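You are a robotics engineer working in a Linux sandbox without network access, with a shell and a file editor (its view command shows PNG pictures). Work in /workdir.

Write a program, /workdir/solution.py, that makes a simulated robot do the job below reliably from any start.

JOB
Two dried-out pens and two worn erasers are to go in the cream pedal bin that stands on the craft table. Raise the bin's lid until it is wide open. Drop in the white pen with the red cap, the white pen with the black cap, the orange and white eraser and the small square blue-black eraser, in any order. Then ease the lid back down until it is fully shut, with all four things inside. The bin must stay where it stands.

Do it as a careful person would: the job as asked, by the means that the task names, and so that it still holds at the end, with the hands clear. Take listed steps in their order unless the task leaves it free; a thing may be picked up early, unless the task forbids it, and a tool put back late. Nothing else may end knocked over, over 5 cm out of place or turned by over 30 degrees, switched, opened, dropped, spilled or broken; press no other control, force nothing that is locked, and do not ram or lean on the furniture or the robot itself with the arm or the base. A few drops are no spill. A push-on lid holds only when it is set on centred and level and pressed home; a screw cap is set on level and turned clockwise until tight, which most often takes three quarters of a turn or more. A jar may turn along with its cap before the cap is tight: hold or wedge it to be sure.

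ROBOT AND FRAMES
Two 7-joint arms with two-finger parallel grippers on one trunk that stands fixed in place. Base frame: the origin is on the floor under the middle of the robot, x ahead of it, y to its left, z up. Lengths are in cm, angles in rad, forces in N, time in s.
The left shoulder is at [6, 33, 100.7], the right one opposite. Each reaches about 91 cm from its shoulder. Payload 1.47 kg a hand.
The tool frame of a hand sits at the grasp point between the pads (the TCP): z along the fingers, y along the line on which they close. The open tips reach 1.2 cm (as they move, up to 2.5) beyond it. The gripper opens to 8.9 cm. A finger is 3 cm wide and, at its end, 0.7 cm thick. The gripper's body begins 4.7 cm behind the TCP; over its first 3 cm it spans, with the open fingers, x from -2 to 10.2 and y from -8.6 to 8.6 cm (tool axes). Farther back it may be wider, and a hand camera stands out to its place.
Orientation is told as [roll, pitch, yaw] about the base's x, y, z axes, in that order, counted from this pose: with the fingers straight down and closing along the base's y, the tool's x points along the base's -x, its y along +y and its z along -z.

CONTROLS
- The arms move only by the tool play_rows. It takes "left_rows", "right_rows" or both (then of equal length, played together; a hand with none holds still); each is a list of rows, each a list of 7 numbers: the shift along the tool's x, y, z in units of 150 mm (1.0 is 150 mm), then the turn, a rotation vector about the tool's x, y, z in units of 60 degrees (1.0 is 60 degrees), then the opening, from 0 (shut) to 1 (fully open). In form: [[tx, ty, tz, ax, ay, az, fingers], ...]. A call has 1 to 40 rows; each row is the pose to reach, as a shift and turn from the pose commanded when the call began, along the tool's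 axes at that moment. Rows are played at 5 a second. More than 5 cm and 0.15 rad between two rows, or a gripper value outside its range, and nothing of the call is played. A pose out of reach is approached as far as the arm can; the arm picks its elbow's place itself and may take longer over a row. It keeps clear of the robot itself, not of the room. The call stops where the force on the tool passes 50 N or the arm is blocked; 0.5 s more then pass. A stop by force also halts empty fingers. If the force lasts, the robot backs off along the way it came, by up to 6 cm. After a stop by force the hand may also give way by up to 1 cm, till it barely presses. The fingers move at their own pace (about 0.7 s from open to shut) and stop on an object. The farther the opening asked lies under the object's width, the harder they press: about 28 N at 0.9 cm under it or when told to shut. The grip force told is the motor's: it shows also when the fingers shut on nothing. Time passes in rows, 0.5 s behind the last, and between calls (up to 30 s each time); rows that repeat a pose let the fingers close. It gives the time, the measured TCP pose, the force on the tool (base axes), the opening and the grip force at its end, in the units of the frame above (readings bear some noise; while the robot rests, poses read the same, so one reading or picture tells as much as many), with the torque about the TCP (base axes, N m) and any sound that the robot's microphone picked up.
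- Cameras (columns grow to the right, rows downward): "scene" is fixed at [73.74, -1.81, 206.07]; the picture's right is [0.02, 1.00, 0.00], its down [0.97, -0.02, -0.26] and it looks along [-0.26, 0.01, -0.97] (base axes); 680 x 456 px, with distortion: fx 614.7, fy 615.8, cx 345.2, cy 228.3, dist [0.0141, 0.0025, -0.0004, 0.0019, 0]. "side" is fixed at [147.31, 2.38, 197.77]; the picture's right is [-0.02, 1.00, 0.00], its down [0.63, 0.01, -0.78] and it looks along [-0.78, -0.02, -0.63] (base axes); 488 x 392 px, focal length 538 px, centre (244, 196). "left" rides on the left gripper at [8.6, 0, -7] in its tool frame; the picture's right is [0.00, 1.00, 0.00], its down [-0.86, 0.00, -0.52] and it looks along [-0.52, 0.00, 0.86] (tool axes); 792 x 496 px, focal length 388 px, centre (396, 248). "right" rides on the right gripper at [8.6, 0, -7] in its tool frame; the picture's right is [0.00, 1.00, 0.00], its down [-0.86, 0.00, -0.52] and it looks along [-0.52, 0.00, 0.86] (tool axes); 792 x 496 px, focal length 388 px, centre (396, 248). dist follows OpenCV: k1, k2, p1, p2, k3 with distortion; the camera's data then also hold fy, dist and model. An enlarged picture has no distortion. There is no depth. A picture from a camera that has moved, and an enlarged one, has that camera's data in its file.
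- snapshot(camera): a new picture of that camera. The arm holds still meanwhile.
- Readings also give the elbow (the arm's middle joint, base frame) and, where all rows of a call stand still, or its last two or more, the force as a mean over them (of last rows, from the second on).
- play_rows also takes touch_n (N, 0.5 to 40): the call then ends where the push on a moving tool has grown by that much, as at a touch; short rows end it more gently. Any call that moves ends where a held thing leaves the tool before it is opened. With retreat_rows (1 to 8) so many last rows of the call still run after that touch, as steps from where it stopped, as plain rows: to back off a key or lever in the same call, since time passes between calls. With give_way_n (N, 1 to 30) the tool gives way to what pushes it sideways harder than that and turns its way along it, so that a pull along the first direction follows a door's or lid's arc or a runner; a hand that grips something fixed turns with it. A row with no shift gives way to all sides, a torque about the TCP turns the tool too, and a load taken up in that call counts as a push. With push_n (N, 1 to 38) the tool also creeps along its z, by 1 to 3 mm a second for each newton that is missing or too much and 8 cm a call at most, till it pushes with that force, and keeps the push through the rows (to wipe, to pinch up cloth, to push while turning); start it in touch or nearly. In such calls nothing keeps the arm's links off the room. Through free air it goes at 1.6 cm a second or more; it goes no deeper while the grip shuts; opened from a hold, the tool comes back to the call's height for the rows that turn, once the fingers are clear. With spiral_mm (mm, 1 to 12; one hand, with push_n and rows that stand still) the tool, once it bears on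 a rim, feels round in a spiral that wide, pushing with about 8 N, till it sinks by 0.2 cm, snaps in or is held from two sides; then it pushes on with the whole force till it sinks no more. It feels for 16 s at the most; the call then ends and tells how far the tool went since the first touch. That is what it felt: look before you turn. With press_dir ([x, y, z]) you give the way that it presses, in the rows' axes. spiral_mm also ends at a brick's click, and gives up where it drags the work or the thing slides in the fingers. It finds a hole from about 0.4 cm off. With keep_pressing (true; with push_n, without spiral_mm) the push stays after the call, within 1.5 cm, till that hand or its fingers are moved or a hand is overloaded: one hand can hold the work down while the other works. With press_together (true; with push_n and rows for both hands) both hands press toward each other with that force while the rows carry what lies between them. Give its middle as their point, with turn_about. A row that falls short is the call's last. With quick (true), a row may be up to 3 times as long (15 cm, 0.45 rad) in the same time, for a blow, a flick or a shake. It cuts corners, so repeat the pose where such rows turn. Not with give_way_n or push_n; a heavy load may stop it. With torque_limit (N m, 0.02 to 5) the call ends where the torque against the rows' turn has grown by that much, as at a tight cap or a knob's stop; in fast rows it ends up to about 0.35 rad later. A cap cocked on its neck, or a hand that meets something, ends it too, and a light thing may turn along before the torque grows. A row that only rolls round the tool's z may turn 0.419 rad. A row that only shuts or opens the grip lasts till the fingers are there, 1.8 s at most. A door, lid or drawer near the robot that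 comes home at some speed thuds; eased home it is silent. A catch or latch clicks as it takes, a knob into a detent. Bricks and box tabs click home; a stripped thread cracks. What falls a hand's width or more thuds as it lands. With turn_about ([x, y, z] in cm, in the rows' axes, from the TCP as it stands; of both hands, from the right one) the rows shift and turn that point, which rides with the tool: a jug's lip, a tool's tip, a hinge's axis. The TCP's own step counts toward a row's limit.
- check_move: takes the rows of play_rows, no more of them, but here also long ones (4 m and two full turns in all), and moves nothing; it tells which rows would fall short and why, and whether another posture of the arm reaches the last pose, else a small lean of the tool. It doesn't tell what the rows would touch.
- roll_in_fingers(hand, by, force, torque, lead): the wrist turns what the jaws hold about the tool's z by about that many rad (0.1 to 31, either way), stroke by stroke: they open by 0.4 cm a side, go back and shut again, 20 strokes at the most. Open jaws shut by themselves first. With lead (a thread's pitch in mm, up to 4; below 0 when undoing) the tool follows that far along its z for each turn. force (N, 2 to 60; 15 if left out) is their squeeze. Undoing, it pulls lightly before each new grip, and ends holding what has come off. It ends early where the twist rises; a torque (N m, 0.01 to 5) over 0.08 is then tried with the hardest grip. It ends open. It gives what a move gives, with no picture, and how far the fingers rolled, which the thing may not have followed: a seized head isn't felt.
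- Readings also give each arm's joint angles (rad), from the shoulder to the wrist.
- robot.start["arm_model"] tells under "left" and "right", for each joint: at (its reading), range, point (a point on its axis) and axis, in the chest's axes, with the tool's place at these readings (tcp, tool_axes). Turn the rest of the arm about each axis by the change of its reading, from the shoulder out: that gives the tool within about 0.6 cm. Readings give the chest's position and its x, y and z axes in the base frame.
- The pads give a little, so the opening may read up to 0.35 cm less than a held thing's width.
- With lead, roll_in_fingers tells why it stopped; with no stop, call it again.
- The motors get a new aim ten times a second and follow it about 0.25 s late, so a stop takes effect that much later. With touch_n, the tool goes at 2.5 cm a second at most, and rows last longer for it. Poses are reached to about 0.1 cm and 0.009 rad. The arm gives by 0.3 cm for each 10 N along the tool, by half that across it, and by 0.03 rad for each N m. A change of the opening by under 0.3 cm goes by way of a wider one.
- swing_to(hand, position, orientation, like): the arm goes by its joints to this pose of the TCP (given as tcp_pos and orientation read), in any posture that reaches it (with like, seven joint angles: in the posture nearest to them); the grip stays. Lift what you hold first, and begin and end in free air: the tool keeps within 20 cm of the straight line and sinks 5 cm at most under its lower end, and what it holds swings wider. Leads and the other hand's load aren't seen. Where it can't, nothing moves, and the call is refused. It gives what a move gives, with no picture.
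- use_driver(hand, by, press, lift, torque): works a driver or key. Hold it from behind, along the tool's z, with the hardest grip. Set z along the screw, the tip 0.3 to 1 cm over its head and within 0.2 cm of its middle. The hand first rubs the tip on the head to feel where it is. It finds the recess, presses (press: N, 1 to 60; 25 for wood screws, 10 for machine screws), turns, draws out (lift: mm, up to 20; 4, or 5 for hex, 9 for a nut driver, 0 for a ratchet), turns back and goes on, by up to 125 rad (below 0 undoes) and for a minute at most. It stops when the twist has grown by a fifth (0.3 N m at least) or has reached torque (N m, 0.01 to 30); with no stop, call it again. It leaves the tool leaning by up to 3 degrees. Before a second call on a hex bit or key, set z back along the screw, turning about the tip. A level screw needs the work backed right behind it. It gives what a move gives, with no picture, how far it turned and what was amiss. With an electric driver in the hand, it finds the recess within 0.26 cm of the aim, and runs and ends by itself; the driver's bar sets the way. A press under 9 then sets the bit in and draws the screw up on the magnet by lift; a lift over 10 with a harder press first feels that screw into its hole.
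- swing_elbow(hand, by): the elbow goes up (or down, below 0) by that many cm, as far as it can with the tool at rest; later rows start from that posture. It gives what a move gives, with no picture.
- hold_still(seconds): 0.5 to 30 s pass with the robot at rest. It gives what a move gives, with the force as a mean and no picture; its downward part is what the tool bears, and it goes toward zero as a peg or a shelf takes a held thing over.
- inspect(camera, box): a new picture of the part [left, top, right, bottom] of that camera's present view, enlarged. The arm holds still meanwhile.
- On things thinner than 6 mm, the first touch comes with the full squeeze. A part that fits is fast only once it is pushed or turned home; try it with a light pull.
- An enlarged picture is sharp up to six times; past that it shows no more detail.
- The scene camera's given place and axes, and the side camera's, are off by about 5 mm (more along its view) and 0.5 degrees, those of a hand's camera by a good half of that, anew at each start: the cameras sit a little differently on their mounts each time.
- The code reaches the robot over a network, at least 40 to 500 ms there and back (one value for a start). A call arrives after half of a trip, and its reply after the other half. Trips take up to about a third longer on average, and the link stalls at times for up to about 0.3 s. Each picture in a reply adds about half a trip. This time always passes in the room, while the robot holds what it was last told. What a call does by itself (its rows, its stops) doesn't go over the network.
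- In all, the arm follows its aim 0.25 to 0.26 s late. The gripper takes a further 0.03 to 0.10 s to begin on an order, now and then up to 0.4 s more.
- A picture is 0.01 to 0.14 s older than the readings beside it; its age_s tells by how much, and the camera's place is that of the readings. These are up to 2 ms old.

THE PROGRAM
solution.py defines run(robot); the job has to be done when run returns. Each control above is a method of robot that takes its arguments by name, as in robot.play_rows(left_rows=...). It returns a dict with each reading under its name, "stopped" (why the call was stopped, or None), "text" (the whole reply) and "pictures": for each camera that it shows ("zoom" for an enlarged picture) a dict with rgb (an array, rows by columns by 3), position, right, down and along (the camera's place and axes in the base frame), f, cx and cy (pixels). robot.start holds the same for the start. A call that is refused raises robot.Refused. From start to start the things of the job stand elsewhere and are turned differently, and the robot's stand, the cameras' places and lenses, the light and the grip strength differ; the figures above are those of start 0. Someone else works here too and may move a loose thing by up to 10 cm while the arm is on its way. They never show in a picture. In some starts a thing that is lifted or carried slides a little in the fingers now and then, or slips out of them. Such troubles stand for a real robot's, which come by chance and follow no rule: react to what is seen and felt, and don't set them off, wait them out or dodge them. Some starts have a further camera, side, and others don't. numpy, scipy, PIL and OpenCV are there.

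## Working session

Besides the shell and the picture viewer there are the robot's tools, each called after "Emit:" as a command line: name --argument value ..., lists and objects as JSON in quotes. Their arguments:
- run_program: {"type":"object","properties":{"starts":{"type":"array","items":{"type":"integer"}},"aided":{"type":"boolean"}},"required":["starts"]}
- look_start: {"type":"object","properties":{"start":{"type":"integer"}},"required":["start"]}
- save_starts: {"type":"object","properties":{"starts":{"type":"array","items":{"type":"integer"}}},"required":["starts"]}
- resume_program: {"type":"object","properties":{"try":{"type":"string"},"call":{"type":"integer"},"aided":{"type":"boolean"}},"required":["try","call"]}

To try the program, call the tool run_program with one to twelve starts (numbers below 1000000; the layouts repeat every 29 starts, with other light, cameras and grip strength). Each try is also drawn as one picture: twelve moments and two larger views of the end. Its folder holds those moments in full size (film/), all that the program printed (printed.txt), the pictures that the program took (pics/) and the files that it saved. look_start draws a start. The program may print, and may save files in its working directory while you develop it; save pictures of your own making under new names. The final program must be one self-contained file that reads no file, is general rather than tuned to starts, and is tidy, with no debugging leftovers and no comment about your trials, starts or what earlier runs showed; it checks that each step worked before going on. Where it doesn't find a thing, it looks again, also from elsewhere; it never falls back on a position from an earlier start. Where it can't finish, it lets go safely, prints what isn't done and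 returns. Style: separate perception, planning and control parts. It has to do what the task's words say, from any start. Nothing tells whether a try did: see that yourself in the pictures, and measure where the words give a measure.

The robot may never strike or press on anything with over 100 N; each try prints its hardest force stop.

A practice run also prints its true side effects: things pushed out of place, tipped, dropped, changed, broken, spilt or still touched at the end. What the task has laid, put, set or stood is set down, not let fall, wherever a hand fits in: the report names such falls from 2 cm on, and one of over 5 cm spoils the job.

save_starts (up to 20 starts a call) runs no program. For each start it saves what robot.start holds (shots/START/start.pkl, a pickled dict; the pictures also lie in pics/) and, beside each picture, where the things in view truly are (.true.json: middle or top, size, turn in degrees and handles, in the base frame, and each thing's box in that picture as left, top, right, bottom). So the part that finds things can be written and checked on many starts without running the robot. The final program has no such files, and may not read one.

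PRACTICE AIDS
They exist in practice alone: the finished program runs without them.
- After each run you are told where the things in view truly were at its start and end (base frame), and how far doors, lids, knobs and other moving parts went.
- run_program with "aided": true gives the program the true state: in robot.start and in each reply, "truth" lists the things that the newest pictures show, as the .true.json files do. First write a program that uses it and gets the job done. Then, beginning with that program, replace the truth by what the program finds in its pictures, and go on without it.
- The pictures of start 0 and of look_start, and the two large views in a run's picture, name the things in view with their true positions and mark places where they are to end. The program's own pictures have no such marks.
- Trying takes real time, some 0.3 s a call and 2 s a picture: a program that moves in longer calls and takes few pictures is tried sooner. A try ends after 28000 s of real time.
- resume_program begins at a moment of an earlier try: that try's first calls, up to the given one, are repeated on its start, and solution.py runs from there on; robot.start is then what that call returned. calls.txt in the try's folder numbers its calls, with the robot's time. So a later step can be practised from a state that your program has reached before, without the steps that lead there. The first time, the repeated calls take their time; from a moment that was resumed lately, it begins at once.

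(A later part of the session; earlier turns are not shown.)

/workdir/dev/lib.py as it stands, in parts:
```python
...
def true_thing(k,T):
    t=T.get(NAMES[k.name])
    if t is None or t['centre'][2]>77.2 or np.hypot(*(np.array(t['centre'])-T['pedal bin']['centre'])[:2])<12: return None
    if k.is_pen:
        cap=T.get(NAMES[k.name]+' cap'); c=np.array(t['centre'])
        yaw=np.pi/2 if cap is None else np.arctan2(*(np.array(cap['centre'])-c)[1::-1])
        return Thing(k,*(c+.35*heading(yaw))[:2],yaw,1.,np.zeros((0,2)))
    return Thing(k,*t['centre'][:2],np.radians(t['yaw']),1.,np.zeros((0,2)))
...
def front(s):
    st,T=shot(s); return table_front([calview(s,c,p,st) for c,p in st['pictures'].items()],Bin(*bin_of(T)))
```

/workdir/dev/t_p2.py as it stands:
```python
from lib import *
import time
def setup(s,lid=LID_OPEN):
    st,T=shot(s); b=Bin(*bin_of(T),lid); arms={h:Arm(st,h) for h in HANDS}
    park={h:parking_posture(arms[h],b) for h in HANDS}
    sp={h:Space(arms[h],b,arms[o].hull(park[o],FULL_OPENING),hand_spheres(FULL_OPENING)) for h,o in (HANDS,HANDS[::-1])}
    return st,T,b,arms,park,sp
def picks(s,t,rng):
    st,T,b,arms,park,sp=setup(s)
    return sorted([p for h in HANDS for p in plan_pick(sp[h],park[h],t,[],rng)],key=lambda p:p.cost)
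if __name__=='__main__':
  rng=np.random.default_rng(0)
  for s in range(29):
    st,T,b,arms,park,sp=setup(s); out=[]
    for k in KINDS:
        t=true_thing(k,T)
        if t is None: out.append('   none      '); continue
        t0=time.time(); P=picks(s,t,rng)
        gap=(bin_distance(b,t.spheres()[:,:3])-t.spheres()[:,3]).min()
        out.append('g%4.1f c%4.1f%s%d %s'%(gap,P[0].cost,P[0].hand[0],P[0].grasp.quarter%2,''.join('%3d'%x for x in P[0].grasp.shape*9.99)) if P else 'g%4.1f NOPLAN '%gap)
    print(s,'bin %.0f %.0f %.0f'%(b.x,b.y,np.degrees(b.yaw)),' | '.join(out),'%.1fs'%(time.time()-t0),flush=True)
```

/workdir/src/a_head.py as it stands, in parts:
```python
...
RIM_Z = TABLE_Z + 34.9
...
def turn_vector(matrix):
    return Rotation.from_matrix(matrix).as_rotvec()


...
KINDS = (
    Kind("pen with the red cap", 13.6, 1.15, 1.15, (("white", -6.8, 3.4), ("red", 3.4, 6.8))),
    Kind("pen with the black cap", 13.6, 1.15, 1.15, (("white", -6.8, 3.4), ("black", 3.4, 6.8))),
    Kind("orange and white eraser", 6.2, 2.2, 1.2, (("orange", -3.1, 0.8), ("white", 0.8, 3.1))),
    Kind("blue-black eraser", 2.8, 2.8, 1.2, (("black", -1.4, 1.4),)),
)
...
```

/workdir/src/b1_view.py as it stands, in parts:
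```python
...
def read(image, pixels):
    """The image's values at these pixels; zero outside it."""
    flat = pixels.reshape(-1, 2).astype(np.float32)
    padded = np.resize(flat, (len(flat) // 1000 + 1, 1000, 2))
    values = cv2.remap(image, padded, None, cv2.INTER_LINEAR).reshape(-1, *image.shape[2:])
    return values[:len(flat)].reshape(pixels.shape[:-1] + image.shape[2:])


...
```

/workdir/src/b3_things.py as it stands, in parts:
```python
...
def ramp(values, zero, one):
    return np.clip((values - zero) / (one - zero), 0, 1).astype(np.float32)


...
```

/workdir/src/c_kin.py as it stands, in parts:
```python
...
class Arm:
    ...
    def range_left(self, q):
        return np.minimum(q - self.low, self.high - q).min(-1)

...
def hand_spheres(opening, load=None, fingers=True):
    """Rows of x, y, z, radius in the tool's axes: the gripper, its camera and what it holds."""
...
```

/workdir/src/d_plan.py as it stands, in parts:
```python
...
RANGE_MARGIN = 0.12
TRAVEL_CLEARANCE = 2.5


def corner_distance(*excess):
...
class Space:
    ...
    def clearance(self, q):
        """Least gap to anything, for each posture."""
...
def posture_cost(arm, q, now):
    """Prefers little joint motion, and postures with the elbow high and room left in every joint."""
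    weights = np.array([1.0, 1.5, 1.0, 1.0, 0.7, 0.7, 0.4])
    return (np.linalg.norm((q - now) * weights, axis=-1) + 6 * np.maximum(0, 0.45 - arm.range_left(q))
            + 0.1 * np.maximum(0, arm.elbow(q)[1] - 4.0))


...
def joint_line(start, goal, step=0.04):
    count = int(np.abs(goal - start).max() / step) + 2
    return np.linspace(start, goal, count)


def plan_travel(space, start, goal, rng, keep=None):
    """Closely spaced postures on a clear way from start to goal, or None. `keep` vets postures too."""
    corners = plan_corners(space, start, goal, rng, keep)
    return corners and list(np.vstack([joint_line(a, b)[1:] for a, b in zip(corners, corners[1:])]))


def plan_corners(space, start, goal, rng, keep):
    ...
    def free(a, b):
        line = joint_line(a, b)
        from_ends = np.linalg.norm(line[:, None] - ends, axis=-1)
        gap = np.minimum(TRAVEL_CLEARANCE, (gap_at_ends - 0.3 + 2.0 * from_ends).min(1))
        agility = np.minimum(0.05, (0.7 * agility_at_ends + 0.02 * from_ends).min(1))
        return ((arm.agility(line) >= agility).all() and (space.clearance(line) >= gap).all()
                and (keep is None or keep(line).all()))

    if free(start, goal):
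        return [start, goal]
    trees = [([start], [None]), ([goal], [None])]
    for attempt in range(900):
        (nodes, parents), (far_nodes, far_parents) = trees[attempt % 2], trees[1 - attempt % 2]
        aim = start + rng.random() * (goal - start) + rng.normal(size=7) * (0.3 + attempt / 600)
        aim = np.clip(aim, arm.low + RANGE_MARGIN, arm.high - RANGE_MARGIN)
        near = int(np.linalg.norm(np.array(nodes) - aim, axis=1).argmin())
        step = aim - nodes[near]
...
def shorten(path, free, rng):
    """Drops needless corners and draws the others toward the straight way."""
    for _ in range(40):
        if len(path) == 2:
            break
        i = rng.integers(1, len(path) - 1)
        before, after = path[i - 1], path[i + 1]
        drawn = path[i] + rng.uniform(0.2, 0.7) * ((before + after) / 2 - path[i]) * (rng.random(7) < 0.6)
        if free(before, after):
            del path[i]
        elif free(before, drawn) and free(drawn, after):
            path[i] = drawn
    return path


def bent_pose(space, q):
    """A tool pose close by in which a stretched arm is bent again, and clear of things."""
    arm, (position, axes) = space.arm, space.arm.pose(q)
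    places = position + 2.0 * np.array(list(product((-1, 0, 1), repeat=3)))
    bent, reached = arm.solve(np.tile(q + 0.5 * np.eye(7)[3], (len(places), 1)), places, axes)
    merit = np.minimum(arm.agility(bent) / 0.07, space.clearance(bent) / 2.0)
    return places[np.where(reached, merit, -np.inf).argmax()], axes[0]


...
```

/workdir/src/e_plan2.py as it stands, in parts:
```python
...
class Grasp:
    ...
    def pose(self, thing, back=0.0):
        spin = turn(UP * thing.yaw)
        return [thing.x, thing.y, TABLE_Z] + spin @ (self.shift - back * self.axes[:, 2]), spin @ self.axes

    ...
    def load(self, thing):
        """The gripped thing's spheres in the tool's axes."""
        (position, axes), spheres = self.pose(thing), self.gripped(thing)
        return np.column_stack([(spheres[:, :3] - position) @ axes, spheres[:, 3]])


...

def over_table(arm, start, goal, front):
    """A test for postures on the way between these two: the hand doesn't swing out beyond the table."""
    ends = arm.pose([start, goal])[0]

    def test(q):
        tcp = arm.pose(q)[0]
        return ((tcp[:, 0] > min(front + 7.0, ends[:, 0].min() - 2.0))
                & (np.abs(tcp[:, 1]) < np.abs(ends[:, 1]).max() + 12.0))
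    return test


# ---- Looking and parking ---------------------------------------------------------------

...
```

View /workdir/runs/039_start25/film.png

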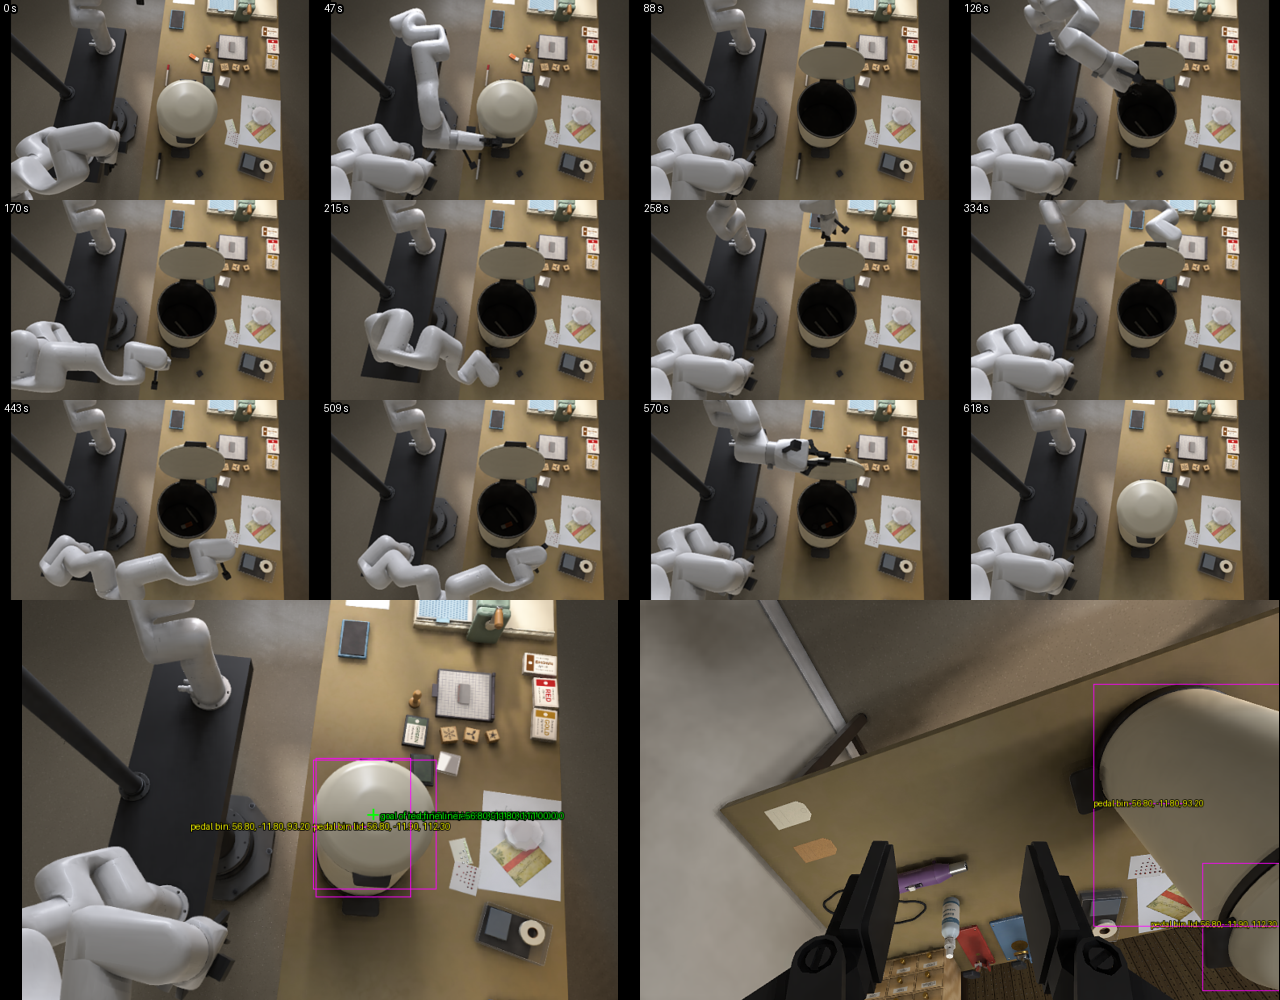

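```bash
cd /workdir/dev && cat > t_r3.py <<'EOF'
"""risk of the carry routes: all plans x drops x tiers"""
from t_p2 import *
part=int(sys.argv[1]); out=[]
def keepf(arm,start,goal,front,margin,rise):
    ends=arm.pose([start,goal])[0]
    def test(q):
        t=arm.pose(q)[0]
        return (t[:,0]>min(front+margin,ends[:,0].min()-2))&(np.abs(t[:,1])<np.abs(ends[:,1]).max()+12)&(t[:,2]<ends[:,2].max()+rise)
    return test
def risk(arm,path,b,f):
    X,A=arm.pose(np.array(path)); r=np.linalg.norm((X-b.foot)[:,:2],axis=1)
    rows=np.maximum(np.linalg.norm(np.diff(X,axis=0),axis=1)/4,np.linalg.norm(turn_vector(A[1:]@A[:-1].transpose(0,2,1)),axis=1)/.125)+.05
    high=.45*ramp(X[:,2],116,130); edge=np.interp(X[:,0]-f,[-2,2,6,12],[1,.45,.12,0])
    p=(1-(1-high)*(1-edge)*.98)*ramp(r,6,10)
    return float((rows*p[1:]).sum())
TIERS=[(7,4),(3,4),(0,4),(7,12),(3,12),(7,99)]
if __name__=='__main__':
  for s in range(part,29,2):
    st,T,b,arms,park,sp=setup(s); rng=np.random.default_rng(s); f=front(s)
    for k in KINDS[::3]+KINDS[1:3]:
        t=true_thing(k,T); P=picks(s,t,rng); R={}
        for i,p in enumerate(P):
            space=replace(sp[p.hand],hand=hand_spheres(1.5,p.grasp.load(t)))
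            for j,d in enumerate(p.drops[:2]):
                for n,tier in enumerate(TIERS):
                    t0=time.time(); path=plan_travel(space,p.posture,d.posture,rng,keepf(space.arm,p.posture,d.posture,f,*tier))
                    R[i,j,n]=(path and risk(space.arm,path,b,f),time.time()-t0)
            if R[i,0,0][0] and R[i,0,0][0]<.6: break
        out.append((s,k.name,[(p.hand,p.cost) for p in P],R))
  pickle.dump(out,open('/tmp/r3_%d.pkl'%part,'wb'))
EOF
export OMP_NUM_THREADS=1; time (timeout 570 python t_r3.py 0 & timeout 570 python t_r3.py 1; wait); ls -la /tmp/r3_*
```

```text
real	9m30.010s
user	18m45.518s
sys	0m6.125s
ls: cannot access '/tmp/r3_*': No such file or directory
```

```bash
cd /workdir/dev && export OMP_NUM_THREADS=1; (python t_r3.py 0 & python t_r3.py 1; wait); ls -la /tmp/r3_*
```

```text
Still running in the background as job /tmp/bash_jobs.1000/b1eef0053628 (pid 9118).
```

```bash
cd /workdir/dev && cat > t_r3s.py <<'EOF'
import pickle,numpy as np
O=sum((pickle.load(open('/tmp/r3_%d.pkl'%p,'rb')) for p in (0,1)),[])
def pick(R,plans,drops,tiers,best=False):
    c=[R[i,j,n][0] for n in tiers for i in plans for j in drops if (i,j,n) in R and R[i,j,n][0] is not None]
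    return (min(c) if best else c[0]) if c else 8.
for name,a in dict(now=([0],[0,1],[5]),tiers1=([0],[0,1],[0,1,3,5]),plans=([0,1,2,3],[0,1],[0,5]),plans2=([0,1,2,3],[0,1],[0,1,5]),plans3=([0,1,2,3],[0,1],[0,1,3,4,5]),best0=([0],[0,1],range(6),True),bestfree=([0,1,2,3],[0,1],[5],True),bestfree1=([0,1,2,3],[0],[5],True),best=([0,1,2,3],[0,1],range(6),True)).items():
    r=np.array([pick(o[3],*a) for o in O]); print(name.ljust(9),'mean %.2f'%r.mean(),np.percentile(r,[50,75,90,97,100]).round(2))
for o in O:
    if pick(o[3],[0],[0,1],[5])>2.5: print(o[0],o[1][-9:],['%s%.0f'%(h[0],c) for h,c in o[2]],' | '.join(' '.join('%.1f'%pick(o[3],[i],[0,1],[n],True) if pick(o[3],[i],[0,1],[n])!=8 else ' - ' for n in range(6)) for i in range(4) if (i,0,0) in o[3]))
EOF
python t_r3s.py
```

```text
now       mean 2.82 [ 0.91  5.87  7.8  10.12 12.07]
tiers1    mean 2.39 [ 0.85  3.44  6.84  8.88 12.07]
plans     mean 1.68 [0.79 1.67 4.62 7.16 9.71]
plans2    mean 1.61 [0.79 1.67 4.12 6.96 9.71]
plans3    mean 1.65 [ 0.79  1.67  4.12  7.16 10.94]
best0     mean 1.74 [0.52 1.8  6.09 6.89 8.05]
bestfree  mean 1.55 [0.61 1.52 5.22 6.32 8.26]
bestfree1 mean 1.75 [0.7  1.7  5.98 6.81 8.26]
best      mean 1.03 [0.47 0.89 2.58 5.58 6.95]
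0 ck eraser ['l5', 'l5', 'r6', 'r6']  -   -   -   -   -  6.5 |  -   -   -   -   -   -  | 0.8 0.3 0.4 0.3 0.3 0.3 | 0.9 0.8 1.0 1.1 1.1 1.0
4 e red cap ['r2', 'r2', 'l3', 'l4']  -   -  4.7 3.7 3.9 10.3 | 2.4 2.5 1.7 1.1 2.2 3.8 | 2.0 1.9 1.7 1.5 2.9 1.9 | 2.4 1.8 1.6 2.4 2.6 7.2
4 te eraser ['l3', 'l3', 'r4', 'r5'] 3.6 1.7 1.9  -  5.2 6.0 |  -  2.0 2.8 3.9 5.0 6.6 | 1.1 1.9 2.1 2.5 2.0 4.8 |  -  2.4 2.2 3.8 4.7 3.6
6 e red cap ['r3', 'r4', 'l4', 'l4']  -   -   -   -   -   -  |  -   -   -   -   -   -  |  -   -  6.1  -   -  9.2 |  -   -  4.1  -   -  8.3
6 te eraser ['r2', 'r3', 'l4', 'l5'] 4.0 6.6 2.8 3.3 4.0 6.3 | 4.1 4.7 4.1 3.8 5.3 4.0 | 5.3 7.0 5.8 7.4 7.5 8.3 | 9.9 12.9 8.8 7.9 10.0 11.6
10 ck eraser ['l2', 'l2', 'r3', 'r4'] 3.4 1.7 3.2 2.5 2.8 3.1 | 1.3 2.0 1.4 1.6 1.5 1.4 | 1.5 1.7 1.5 1.4 1.9 5.8 | 1.6 1.5 1.4 2.0 3.1 2.6
12 e red cap ['r2', 'r2', 'l3', 'l3'] 1.4 1.3 1.4 1.1 1.0 2.8 |  -  2.3 2.2 2.0 2.1 4.9 |  -   -  2.0 2.5 2.5 5.2 | 1.2 1.3 1.8 1.8 1.4 4.6
12 te eraser ['l2', 'r3', 'l3', 'r9']  -  2.6 1.7  -  3.1 6.0 | 0.9 1.6 3.6  -  1.4 5.2 |  -  2.4 2.9 1.7 2.9 5.4 |  -   -   -   -   -  9.5
14 te eraser ['r3', 'l4', 'l4', 'r5']  -   -   -   -   -  5.8 | 0.6 0.8 0.7 0.6 0.6 0.5 | 0.9 1.1 0.8 1.3 1.0 0.9 |  -   -   -   -   -  10.2
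16 black cap ['r2', 'r2', 'l3', 'l3'] 0.6 0.5 0.5 0.8 0.5 3.1
18 e red cap ['l3', 'l3', 'r5', 'r5']  -   -  10.8  -   -  6.3 |  -   -  13.6  -  10.9 6.3 |  -   -   -   -   -   -  |  -   -  5.7  -   -   - 
18 te eraser ['l2', 'l3', 'r12', 'r12']  -   -   -   -   -  6.0 |  -   -   -   -   -  6.1 |  -   -   -   -   -  7.0 |  -   -  3.4  -   -  8.6
20 ck eraser ['l4', 'l4', 'r5', 'r6']  -   -   -   -   -  6.7 |  -   -   -   -   -  6.6 | 0.5 0.5 0.5 0.5 0.5 0.5
20 black cap ['l4', 'l5', 'r6', 'r7']  -   -   -   -   -  6.7 |  -   -   -   -   -  5.1 | 1.0 0.7 0.8 0.8 0.8 0.6 | 0.7 0.8 0.8 0.8 0.8 0.9
22 ck eraser ['r3', 'r4']  -   -   -   -   -  6.6 |  -   -   -   -   -  7.0
22 black cap ['r3', 'r4', 'l11']  -   -   -   -   -  7.0 |  -   -   -   -   -  7.0 |  -   -   -   -   -   - 
24 ck eraser ['r3', 'r3', 'l4', 'l7']  -   -   -   -   -  6.2 |  -  3.7 4.4  -   -  5.9 |  -   -   -   -   -  5.4 |  -   -  5.0  -   -  6.4
24 black cap ['r2', 'r2', 'l6', 'l7']  -  4.9 4.8  -   -  6.4 |  -   -   -   -  3.0 6.3 |  -   -   -   -   -   -  |  -   -   -   -   -   - 
26 ck eraser ['r5', 'r6', 'l6', 'l8'] 0.5 0.4 0.5 0.4 0.6 0.5 | 1.4 1.5 1.8 1.7 1.7 1.7 |  -   -   -   -   -  6.4 |  -   -  7.8  -   -  8.0
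1 e red cap ['r4', 'l4', 'r4', 'l5']  -   -   -   -   -  4.7 | 0.6 0.5 0.6 0.6 0.5 0.6
5 black cap ['r2', 'r2', 'l2', 'l3'] 1.0 0.6 0.6 0.6 0.8 1.4 | 1.4 1.7 0.8 1.0 1.6 1.0 | 0.7 1.3 1.2 0.9 1.0 0.7 | 0.8 0.8 0.9 1.0 1.0 1.1
9 e red cap ['r2', 'r2', 'l4', 'l5']  -  1.4 1.9 2.8 4.0 6.6 |  -   -  3.2  -  3.4 4.5 | 1.9 2.3 1.7 2.7 1.9 1.4 | 2.0 1.4 2.4 2.6 1.9 2.6
9 te eraser ['r3', 'r3', 'l4', 'l5']  -   -  2.6  -  3.4 6.9 | 1.8 3.0 8.1  -  4.0 6.4 | 1.0 1.2 1.3 1.2 0.8 4.4 | 1.0 2.1  -   -  1.7 7.1
11 e red cap ['r2', 'r2', 'l6', 'l6']  -   -   -   -   -  6.4 |  -   -   -  3.2 8.1 6.3 |  -  2.7 2.2 2.9 1.9 7.3 | 2.8 2.8 4.5 2.4 2.9 6.9
11 te eraser ['r4', 'r4', 'l5', 'l5']  -   -   -   -   -  5.4 |  -  4.6 3.4  -  1.9 5.0 |  -  3.5 3.0  -  7.9 5.8 |  -  2.0 3.9  -   -  5.0
13 ck eraser ['r3', 'r3', 'l4', 'l4']  -  2.2 1.4 5.4 3.8 5.5 | 1.2 1.0 4.4 1.3 3.9 4.8 |  -   -   -   -  2.9  -  |  -  2.2  -   -  2.4 1.9
15 te eraser ['r3', 'l3', 'r4', 'l4']  -   -   -   -   -  8.1 | 0.5 0.5 0.5 0.5 0.5 0.5
19 ck eraser ['r3', 'r4']  -   -   -   -   -  5.3 |  -   -   -   -   -  6.4
19 black cap ['r4', 'r5']  -   -   -   -   -  5.0 |  -   -   -   -   -  8.8
21 ck eraser ['r2', 'l3', 'l3', 'r3']  -  5.1 2.6  -  3.0 6.5 |  -   -  2.2  -  2.4 5.1 |  -  2.1 1.6 3.1 2.5 4.9 | 3.0 1.2 2.2 5.3 4.9 6.1
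21 black cap ['l2', 'l2', 'r3', 'r4']  -   -  2.5  -  2.1 7.7 |  -   -  4.4  -   -  14.7 | 2.8 1.2 1.2 6.0 2.7 1.7 |  -  2.1 2.2  -  3.5 6.3
23 e red cap ['r2', 'r3', 'l3', 'l3']  -   -   -   -   -   -  |  -   -   -   -   -  12.8 | 2.4 2.5 3.4 2.5 2.7 5.8 |  -  3.6 3.5 8.1 3.2 6.2
23 te eraser ['l4', 'l5', 'r14', 'r14']  -   -  4.4  -   -  7.4 |  -   -  4.6  -   -  6.4 | 3.1 3.1 2.2 2.1 2.9 3.2 | 1.6 2.3 1.7 1.8 3.2 2.1
25 e red cap ['r3', 'r4', 'l4', 'l5']  -   -   -   -   -  6.2 |  -   -   -   -   -  5.5 |  -   -   -   -   -  5.9 |  -   -   -   -   -  6.5
25 te eraser ['l4', 'l6', 'r13', 'r15']  -   -   -   -   -  5.9 |  -   -   -   -   -  6.3 |  -   -   -   -   -  6.6 |  -   -   -   -   -  7.0
27 e red cap ['r2', 'l3', 'l3', 'r3']  -   -  4.1  -  3.0 6.3 | 3.8 1.8 2.5  -  2.0 3.8 | 1.1 1.8 1.7 1.7 1.8 5.9 |  -   -  3.2 1.8 2.1  - 
27 ck eraser ['r2', 'r2', 'l2', 'l3'] 2.1 1.3 1.4 1.7 2.2 3.0 | 2.2 2.1 2.5 2.6 2.2 1.5 | 1.2 1.5 1.0 1.4 1.0 1.5 | 1.9 2.4 1.2 1.8 2.3 2.9
27 te eraser ['l2', 'l3', 'r6', 'r7']  -   -   -   -   -  5.1 |  -   -  3.8  -  3.9 5.2 |  -   -  3.7  -  2.7 5.4 | 2.5 2.7 2.0 2.6 2.3 2.8
```

```bash
cd /workdir && cp -r src dev/old/src_v5 && python - <<'EOF'
p='src/d_plan.py'; s=open(p).read()
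a=s.index('def plan_travel('); b=s.index('    if free(start, goal):')
s=s[:a]+'''def dense(corners):
    """Closely spaced postures on the way through these corners."""
    return np.vstack([joint_line(a, b)[1:] for a, b in zip(corners, corners[1:])])


def plan_travel(space, start, goal, rng, risk=None):
    """Closely spaced postures on a clear way from start to goal, or None. `risk` rates such ways."""
    arm, ends = space.arm, np.array([start, goal])
    gap_at_ends, agility_at_ends = space.clearance(ends), arm.agility(ends)

    def free(*corners):
        line = dense(corners)
        from_ends = np.linalg.norm(line[:, None] - ends, axis=-1)
        gap = np.minimum(TRAVEL_CLEARANCE, (gap_at_ends - 0.3 + 2.0 * from_ends).min(1))
        agility = np.minimum(0.05, (0.7 * agility_at_ends + 0.02 * from_ends).min(1))
        return (arm.agility(line) >= agility).all() and (space.clearance(line) >= gap).all()

    corners = plan_corners(arm, start, goal, free, rng)
    if corners and risk:
        corners = lower_risk(corners, free, risk, rng)
    return corners and list(dense(corners))


def plan_corners(arm, start, goal, free, rng):
    """Corners of a clear path by the joints, found by growing a random tree from either end."""
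'''+s[b:]
s=s.replace("elif free(before, drawn) and free(drawn, after):","elif free(before, drawn, after):")
s=s.replace('''def bent_pose(space, q):''','''def lower_risk(path, free, risk, rng):
    """Adds and shifts corners at random, and keeps the changes that leave the path clear and less risky."""
    least = risk(dense(path))
    for _ in range(TRIES):
        i = rng.integers(1, len(path))
        kept = i + (i < len(path) - 1 and (len(path) > 4 or rng.random() < 0.8))
        corner = path[i] if kept > i else (path[i - 1] + path[i]) / 2
        corner = corner + rng.uniform(0.02, SPREAD) * rng.normal(size=7) * (rng.random(7) < 0.6)
        changed = [*path[:i], corner, *path[kept:]]
        rating = risk(dense(changed))
        if rating < least - 0.01 * (len(changed) - len(path)) and free(*changed[i - 1:i + 2]):
            path, least = changed, rating
    return path


TRIES, SPREAD = 300, 0.3


def bent_pose(space, q):''')
s=s.replace("return (arm.agility(line) >= agility).all() and (space.clearance(line) >= gap).all()",'''room = np.minimum(RANGE_MARGIN, arm.range_left(ends).min()) - 1e-6
        return ((arm.range_left(line) >= room).all() and (arm.agility(line) >= agility).all()
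                and (space.clearance(line) >= gap).all())''')
open(p,'w').write(s)
p='src/e_plan2.py'; s=open(p).read()
a=s.index('def over_table('); b=s.index('# ---- Looking and parking')
s=s[:a]+'''def carry_risk(space, front):
    """Rates a loaded hand's way by how long it is high up or near the table's edge, where a slip may lose the load."""
    def risk(postures):
        tcp = space.arm.pose(postures)[0]
        odds = (0.45 * ramp(tcp[:, 2], RIM_Z + 5.0, RIM_Z + 19.0) + ramp(np.abs(tcp[:, 1]), 55.0, 75.0)
                + np.interp(tcp[:, 0] - front, [-20.0, -2.0, 2.0, 6.0, 12.0], [2.0, 1.0, 0.45, 0.12, 0.0]))
        odds *= ramp(np.linalg.norm((tcp - space.bin.foot)[:, :2], axis=1), 6.0, 10.0)
        return 10 * np.linalg.norm(np.diff(postures, axis=0) * JOINT_WEIGHTS, axis=1) @ (0.03 + odds[1:])
    return risk


'''+s[b:]
open(p,'w').write(s)
p='src/d_plan.py'; s=open(p).read()
s=s.replace('''    weights = np.array([1.0, 1.5, 1.0, 1.0, 0.7, 0.7, 0.4])
    return (np.linalg.norm((q - now) * weights, axis=-1)''','''    return (np.linalg.norm((q - now) * JOINT_WEIGHTS, axis=-1)''')
s=s.replace('''TRAVEL_CLEARANCE = 2.5
''','''TRAVEL_CLEARANCE = 2.5
JOINT_WEIGHTS = np.array([1.0, 1.5, 1.0, 1.0, 0.7, 0.7, 0.4])
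''')
open(p,'w').write(s)
EOF
cd dev && cat > t_r4.py <<'EOF'
"""risk of the carry routes with the optimiser"""
from t_r3 import *
import t_p2, lib
part=int(sys.argv[1]); out=[]
lib.TRIES=int(sys.argv[2]); lib.SPREAD=float(sys.argv[3])
cache='/tmp/r4_plans_%d.pkl'%part
C=pickle.load(open(cache,'rb')) if os.path.exists(cache) else {}
for s in range(part,29,2):
    st,T,b,arms,park,sp=setup(s); rng=np.random.default_rng(s); f=front(s)
    for k in KINDS[::3]+KINDS[1:3]:
        t=true_thing(k,T)
        if (s,k.name) not in C: C[s,k.name]=[(p.hand,p.cost,p.posture,p.grasp.load(t),[(d.cost,d.posture) for d in p.drops]) for p in picks(s,t,rng)]
        R={}
        for i,(hand,cost,q,load,drops) in enumerate(C[s,k.name]):
            space=replace(sp[hand],hand=hand_spheres(1.5,load)); rk=carry_risk(space,f)
            for j,(dc,dq) in enumerate(drops[:1]):
                for rep in range(2):
                    t0=time.time(); path=plan_travel(space,q,dq,rng,rk)
                    R[i,j,rep]=(risk(space.arm,path,b,f),rk(np.array(path)),time.time()-t0,cost) if path else (8,20,time.time()-t0,cost)
            if R[i,0,0][0]<.6: break
        out.append((s,k.name,R))
pickle.dump(C,open(cache,'wb')); pickle.dump(out,open('/tmp/r4_%d.pkl'%part,'wb'))
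EOF
cat > t_r4s.py <<'EOF'
import pickle,numpy as np
O=sum((pickle.load(open('/tmp/r4_%d.pkl'%p,'rb')) for p in (0,1)),[])
for w in (0,.25,.5,1,2):
    r=[];c=[]
    for s,k,R in O:
        i=min((key for key in R if key[2]==0),key=lambda key:R[key][3]+w*R[key][1]); r.append(R[i[0],i[1],1][0]); c.append(R[i][3])
    print('w',w,'mean %.2f'%np.mean(r),np.percentile(r,[50,75,90,97,100]).round(2),'cost %.2f'%np.mean(c))
print('time',np.percentile([v[2] for o in O for v in o[2].values()],[50,90,100]).round(1),'none',sum(v[0]==8 for o in O for v in o[2].values()))
EOF
export OMP_NUM_THREADS=1; time (python t_r4.py 0 300 .3 & python t_r4.py 1 300 .3; wait); python t_r4s.py
```

```text
w 0 mean 2.11 [ 0.58  3.54  6.11  9.1  16.91] cost 2.80
w 0.25 mean 1.84 [ 0.52  2.11  6.18  7.98 11.3 ] cost 2.85
w 0.5 mean 1.80 [ 0.52  2.08  6.18  7.98 11.3 ] cost 2.87
w 1 mean 1.77 [ 0.52  1.99  6.17  7.66 11.3 ] cost 2.93
w 2 mean 1.77 [ 0.52  1.46  6.19  8.75 11.3 ] cost 3.01
time [0.5 0.7 1.6] none 1
real	5m45.639s
user	9m57.275s
sys	0m9.926s
```

```bash
cd /workdir; cat mk.sh; ls; wc -l src/* dev/old/src_v5/*; diff -r src dev/old/src_v5
```

```text
cd /workdir
cat src/[a-g]*.py > solution.py
if [ "$1" = dev ]; then cat dev/trace.py >> solution.py; fi
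if [ -n "$2" ]; then cat $2 >> solution.py; fi
python -c "import ast;ast.parse(open('solution.py').read())"; python -m pyflakes solution.py 2>/dev/null; wc -l solution.py
dev
mk.sh
mont.py
pics
runs
shots
solution.py
src
start0
tab.py
view
   178 src/a_head.py
   114 src/b1_view.py
   166 src/b2_bin.py
   307 src/b3_things.py
   151 src/c_kin.py
   350 src/d_plan.py
   250 src/e_plan2.py
   116 src/f_ctl.py
   339 src/g_job.py
   178 dev/old/src_v5/a_head.py
   114 dev/old/src_v5/b1_view.py
   166 dev/old/src_v5/b2_bin.py
   307 dev/old/src_v5/b3_things.py
   151 dev/old/src_v5/c_kin.py
   324 dev/old/src_v5/d_plan.py
   250 dev/old/src_v5/e_plan2.py
   116 dev/old/src_v5/f_ctl.py
   339 dev/old/src_v5/g_job.py
  3916 total
diff -r src/d_plan.py dev/old/src_v5/d_plan.py
10d9
< JOINT_WEIGHTS = np.array([1.0, 1.5, 1.0, 1.0, 0.7, 0.7, 0.4])
76c75,76
<     return (np.linalg.norm((q - now) * JOINT_WEIGHTS, axis=-1) + 6 * np.maximum(0, 0.45 - arm.range_left(q))
---
>     weights = np.array([1.0, 1.5, 1.0, 1.0, 0.7, 0.7, 0.4])
>     return (np.linalg.norm((q - now) * weights, axis=-1) + 6 * np.maximum(0, 0.45 - arm.range_left(q))
104,106c104,107
< def dense(corners):
<     """Closely spaced postures on the way through these corners."""
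<     return np.vstack([joint_line(a, b)[1:] for a, b in zip(corners, corners[1:])])
---
> def plan_travel(space, start, goal, rng, keep=None):
>     """Closely spaced postures on a clear way from start to goal, or None. `keep` vets postures too."""
>     corners = plan_corners(space, start, goal, rng, keep)
>     return corners and list(np.vstack([joint_line(a, b)[1:] for a, b in zip(corners, corners[1:])]))
109,110c110,111
< def plan_travel(space, start, goal, rng, risk=None):
<     """Closely spaced postures on a clear way from start to goal, or None. `risk` rates such ways."""
---
> def plan_corners(space, start, goal, rng, keep):
>     """Corners of a clear path by the joints, found by growing a random tree from either end."""
114,115c115,116
<     def free(*corners):
<         line = dense(corners)
---
>     def free(a, b):
>         line = joint_line(a, b)
119,127c120,121
<         room = np.minimum(RANGE_MARGIN, arm.range_left(ends).min()) - 1e-6
<         return ((arm.range_left(line) >= room).all() and (arm.agility(line) >= agility).all()
<                 and (space.clearance(line) >= gap).all())
< 
<     corners = plan_corners(arm, start, goal, free, rng)
<     if corners and risk:
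<         corners = lower_risk(corners, free, risk, rng)
<     return corners and list(dense(corners))
< 
---
>         return ((arm.agility(line) >= agility).all() and (space.clearance(line) >= gap).all()
>                 and (keep is None or keep(line).all()))
129,130d122
< def plan_corners(arm, start, goal, free, rng):
<     """Corners of a clear path by the joints, found by growing a random tree from either end."""
171c163
<         elif free(before, drawn, after):
---
>         elif free(before, drawn) and free(drawn, after):
174,191d165
< 
< 
< def lower_risk(path, free, risk, rng):
<     """Adds and shifts corners at random, and keeps the changes that leave the path clear and less risky."""
<     least = risk(dense(path))
<     for _ in range(TRIES):
<         i = rng.integers(1, len(path))
<         kept = i + (i < len(path) - 1 and (len(path) > 4 or rng.random() < 0.8))
<         corner = path[i] if kept > i else (path[i - 1] + path[i]) / 2
<         corner = corner + rng.uniform(0.02, SPREAD) * rng.normal(size=7) * (rng.random(7) < 0.6)
<         changed = [*path[:i], corner, *path[kept:]]
<         rating = risk(dense(changed))
<         if rating < least - 0.01 * (len(changed) - len(path)) and free(*changed[i - 1:i + 2]):
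<             path, least = changed, rating
<     return path
< 
< 
< TRIES, SPREAD = 300, 0.3
diff -r src/e_plan2.py dev/old/src_v5/e_plan2.py
199,207c199,207
< def carry_risk(space, front):
<     """Rates a loaded hand's way by how long it is high up or near the table's edge, where a slip may lose the load."""
<     def risk(postures):
<         tcp = space.arm.pose(postures)[0]
<         odds = (0.45 * ramp(tcp[:, 2], RIM_Z + 5.0, RIM_Z + 19.0) + ramp(np.abs(tcp[:, 1]), 55.0, 75.0)
<                 + np.interp(tcp[:, 0] - front, [-20.0, -2.0, 2.0, 6.0, 12.0], [2.0, 1.0, 0.45, 0.12, 0.0]))
<         odds *= ramp(np.linalg.norm((tcp - space.bin.foot)[:, :2], axis=1), 6.0, 10.0)
<         return 10 * np.linalg.norm(np.diff(postures, axis=0) * JOINT_WEIGHTS, axis=1) @ (0.03 + odds[1:])
<     return risk
---
> def over_table(arm, start, goal, front):
>     """A test for postures on the way between these two: the hand doesn't swing out beyond the table."""
>     ends = arm.pose([start, goal])[0]
> 
>     def test(q):
>         tcp = arm.pose(q)[0]
>         return ((tcp[:, 0] > min(front + 7.0, ends[:, 0].min() - 2.0))
>                 & (np.abs(tcp[:, 1]) < np.abs(ends[:, 1]).max() + 12.0))
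>     return test
```

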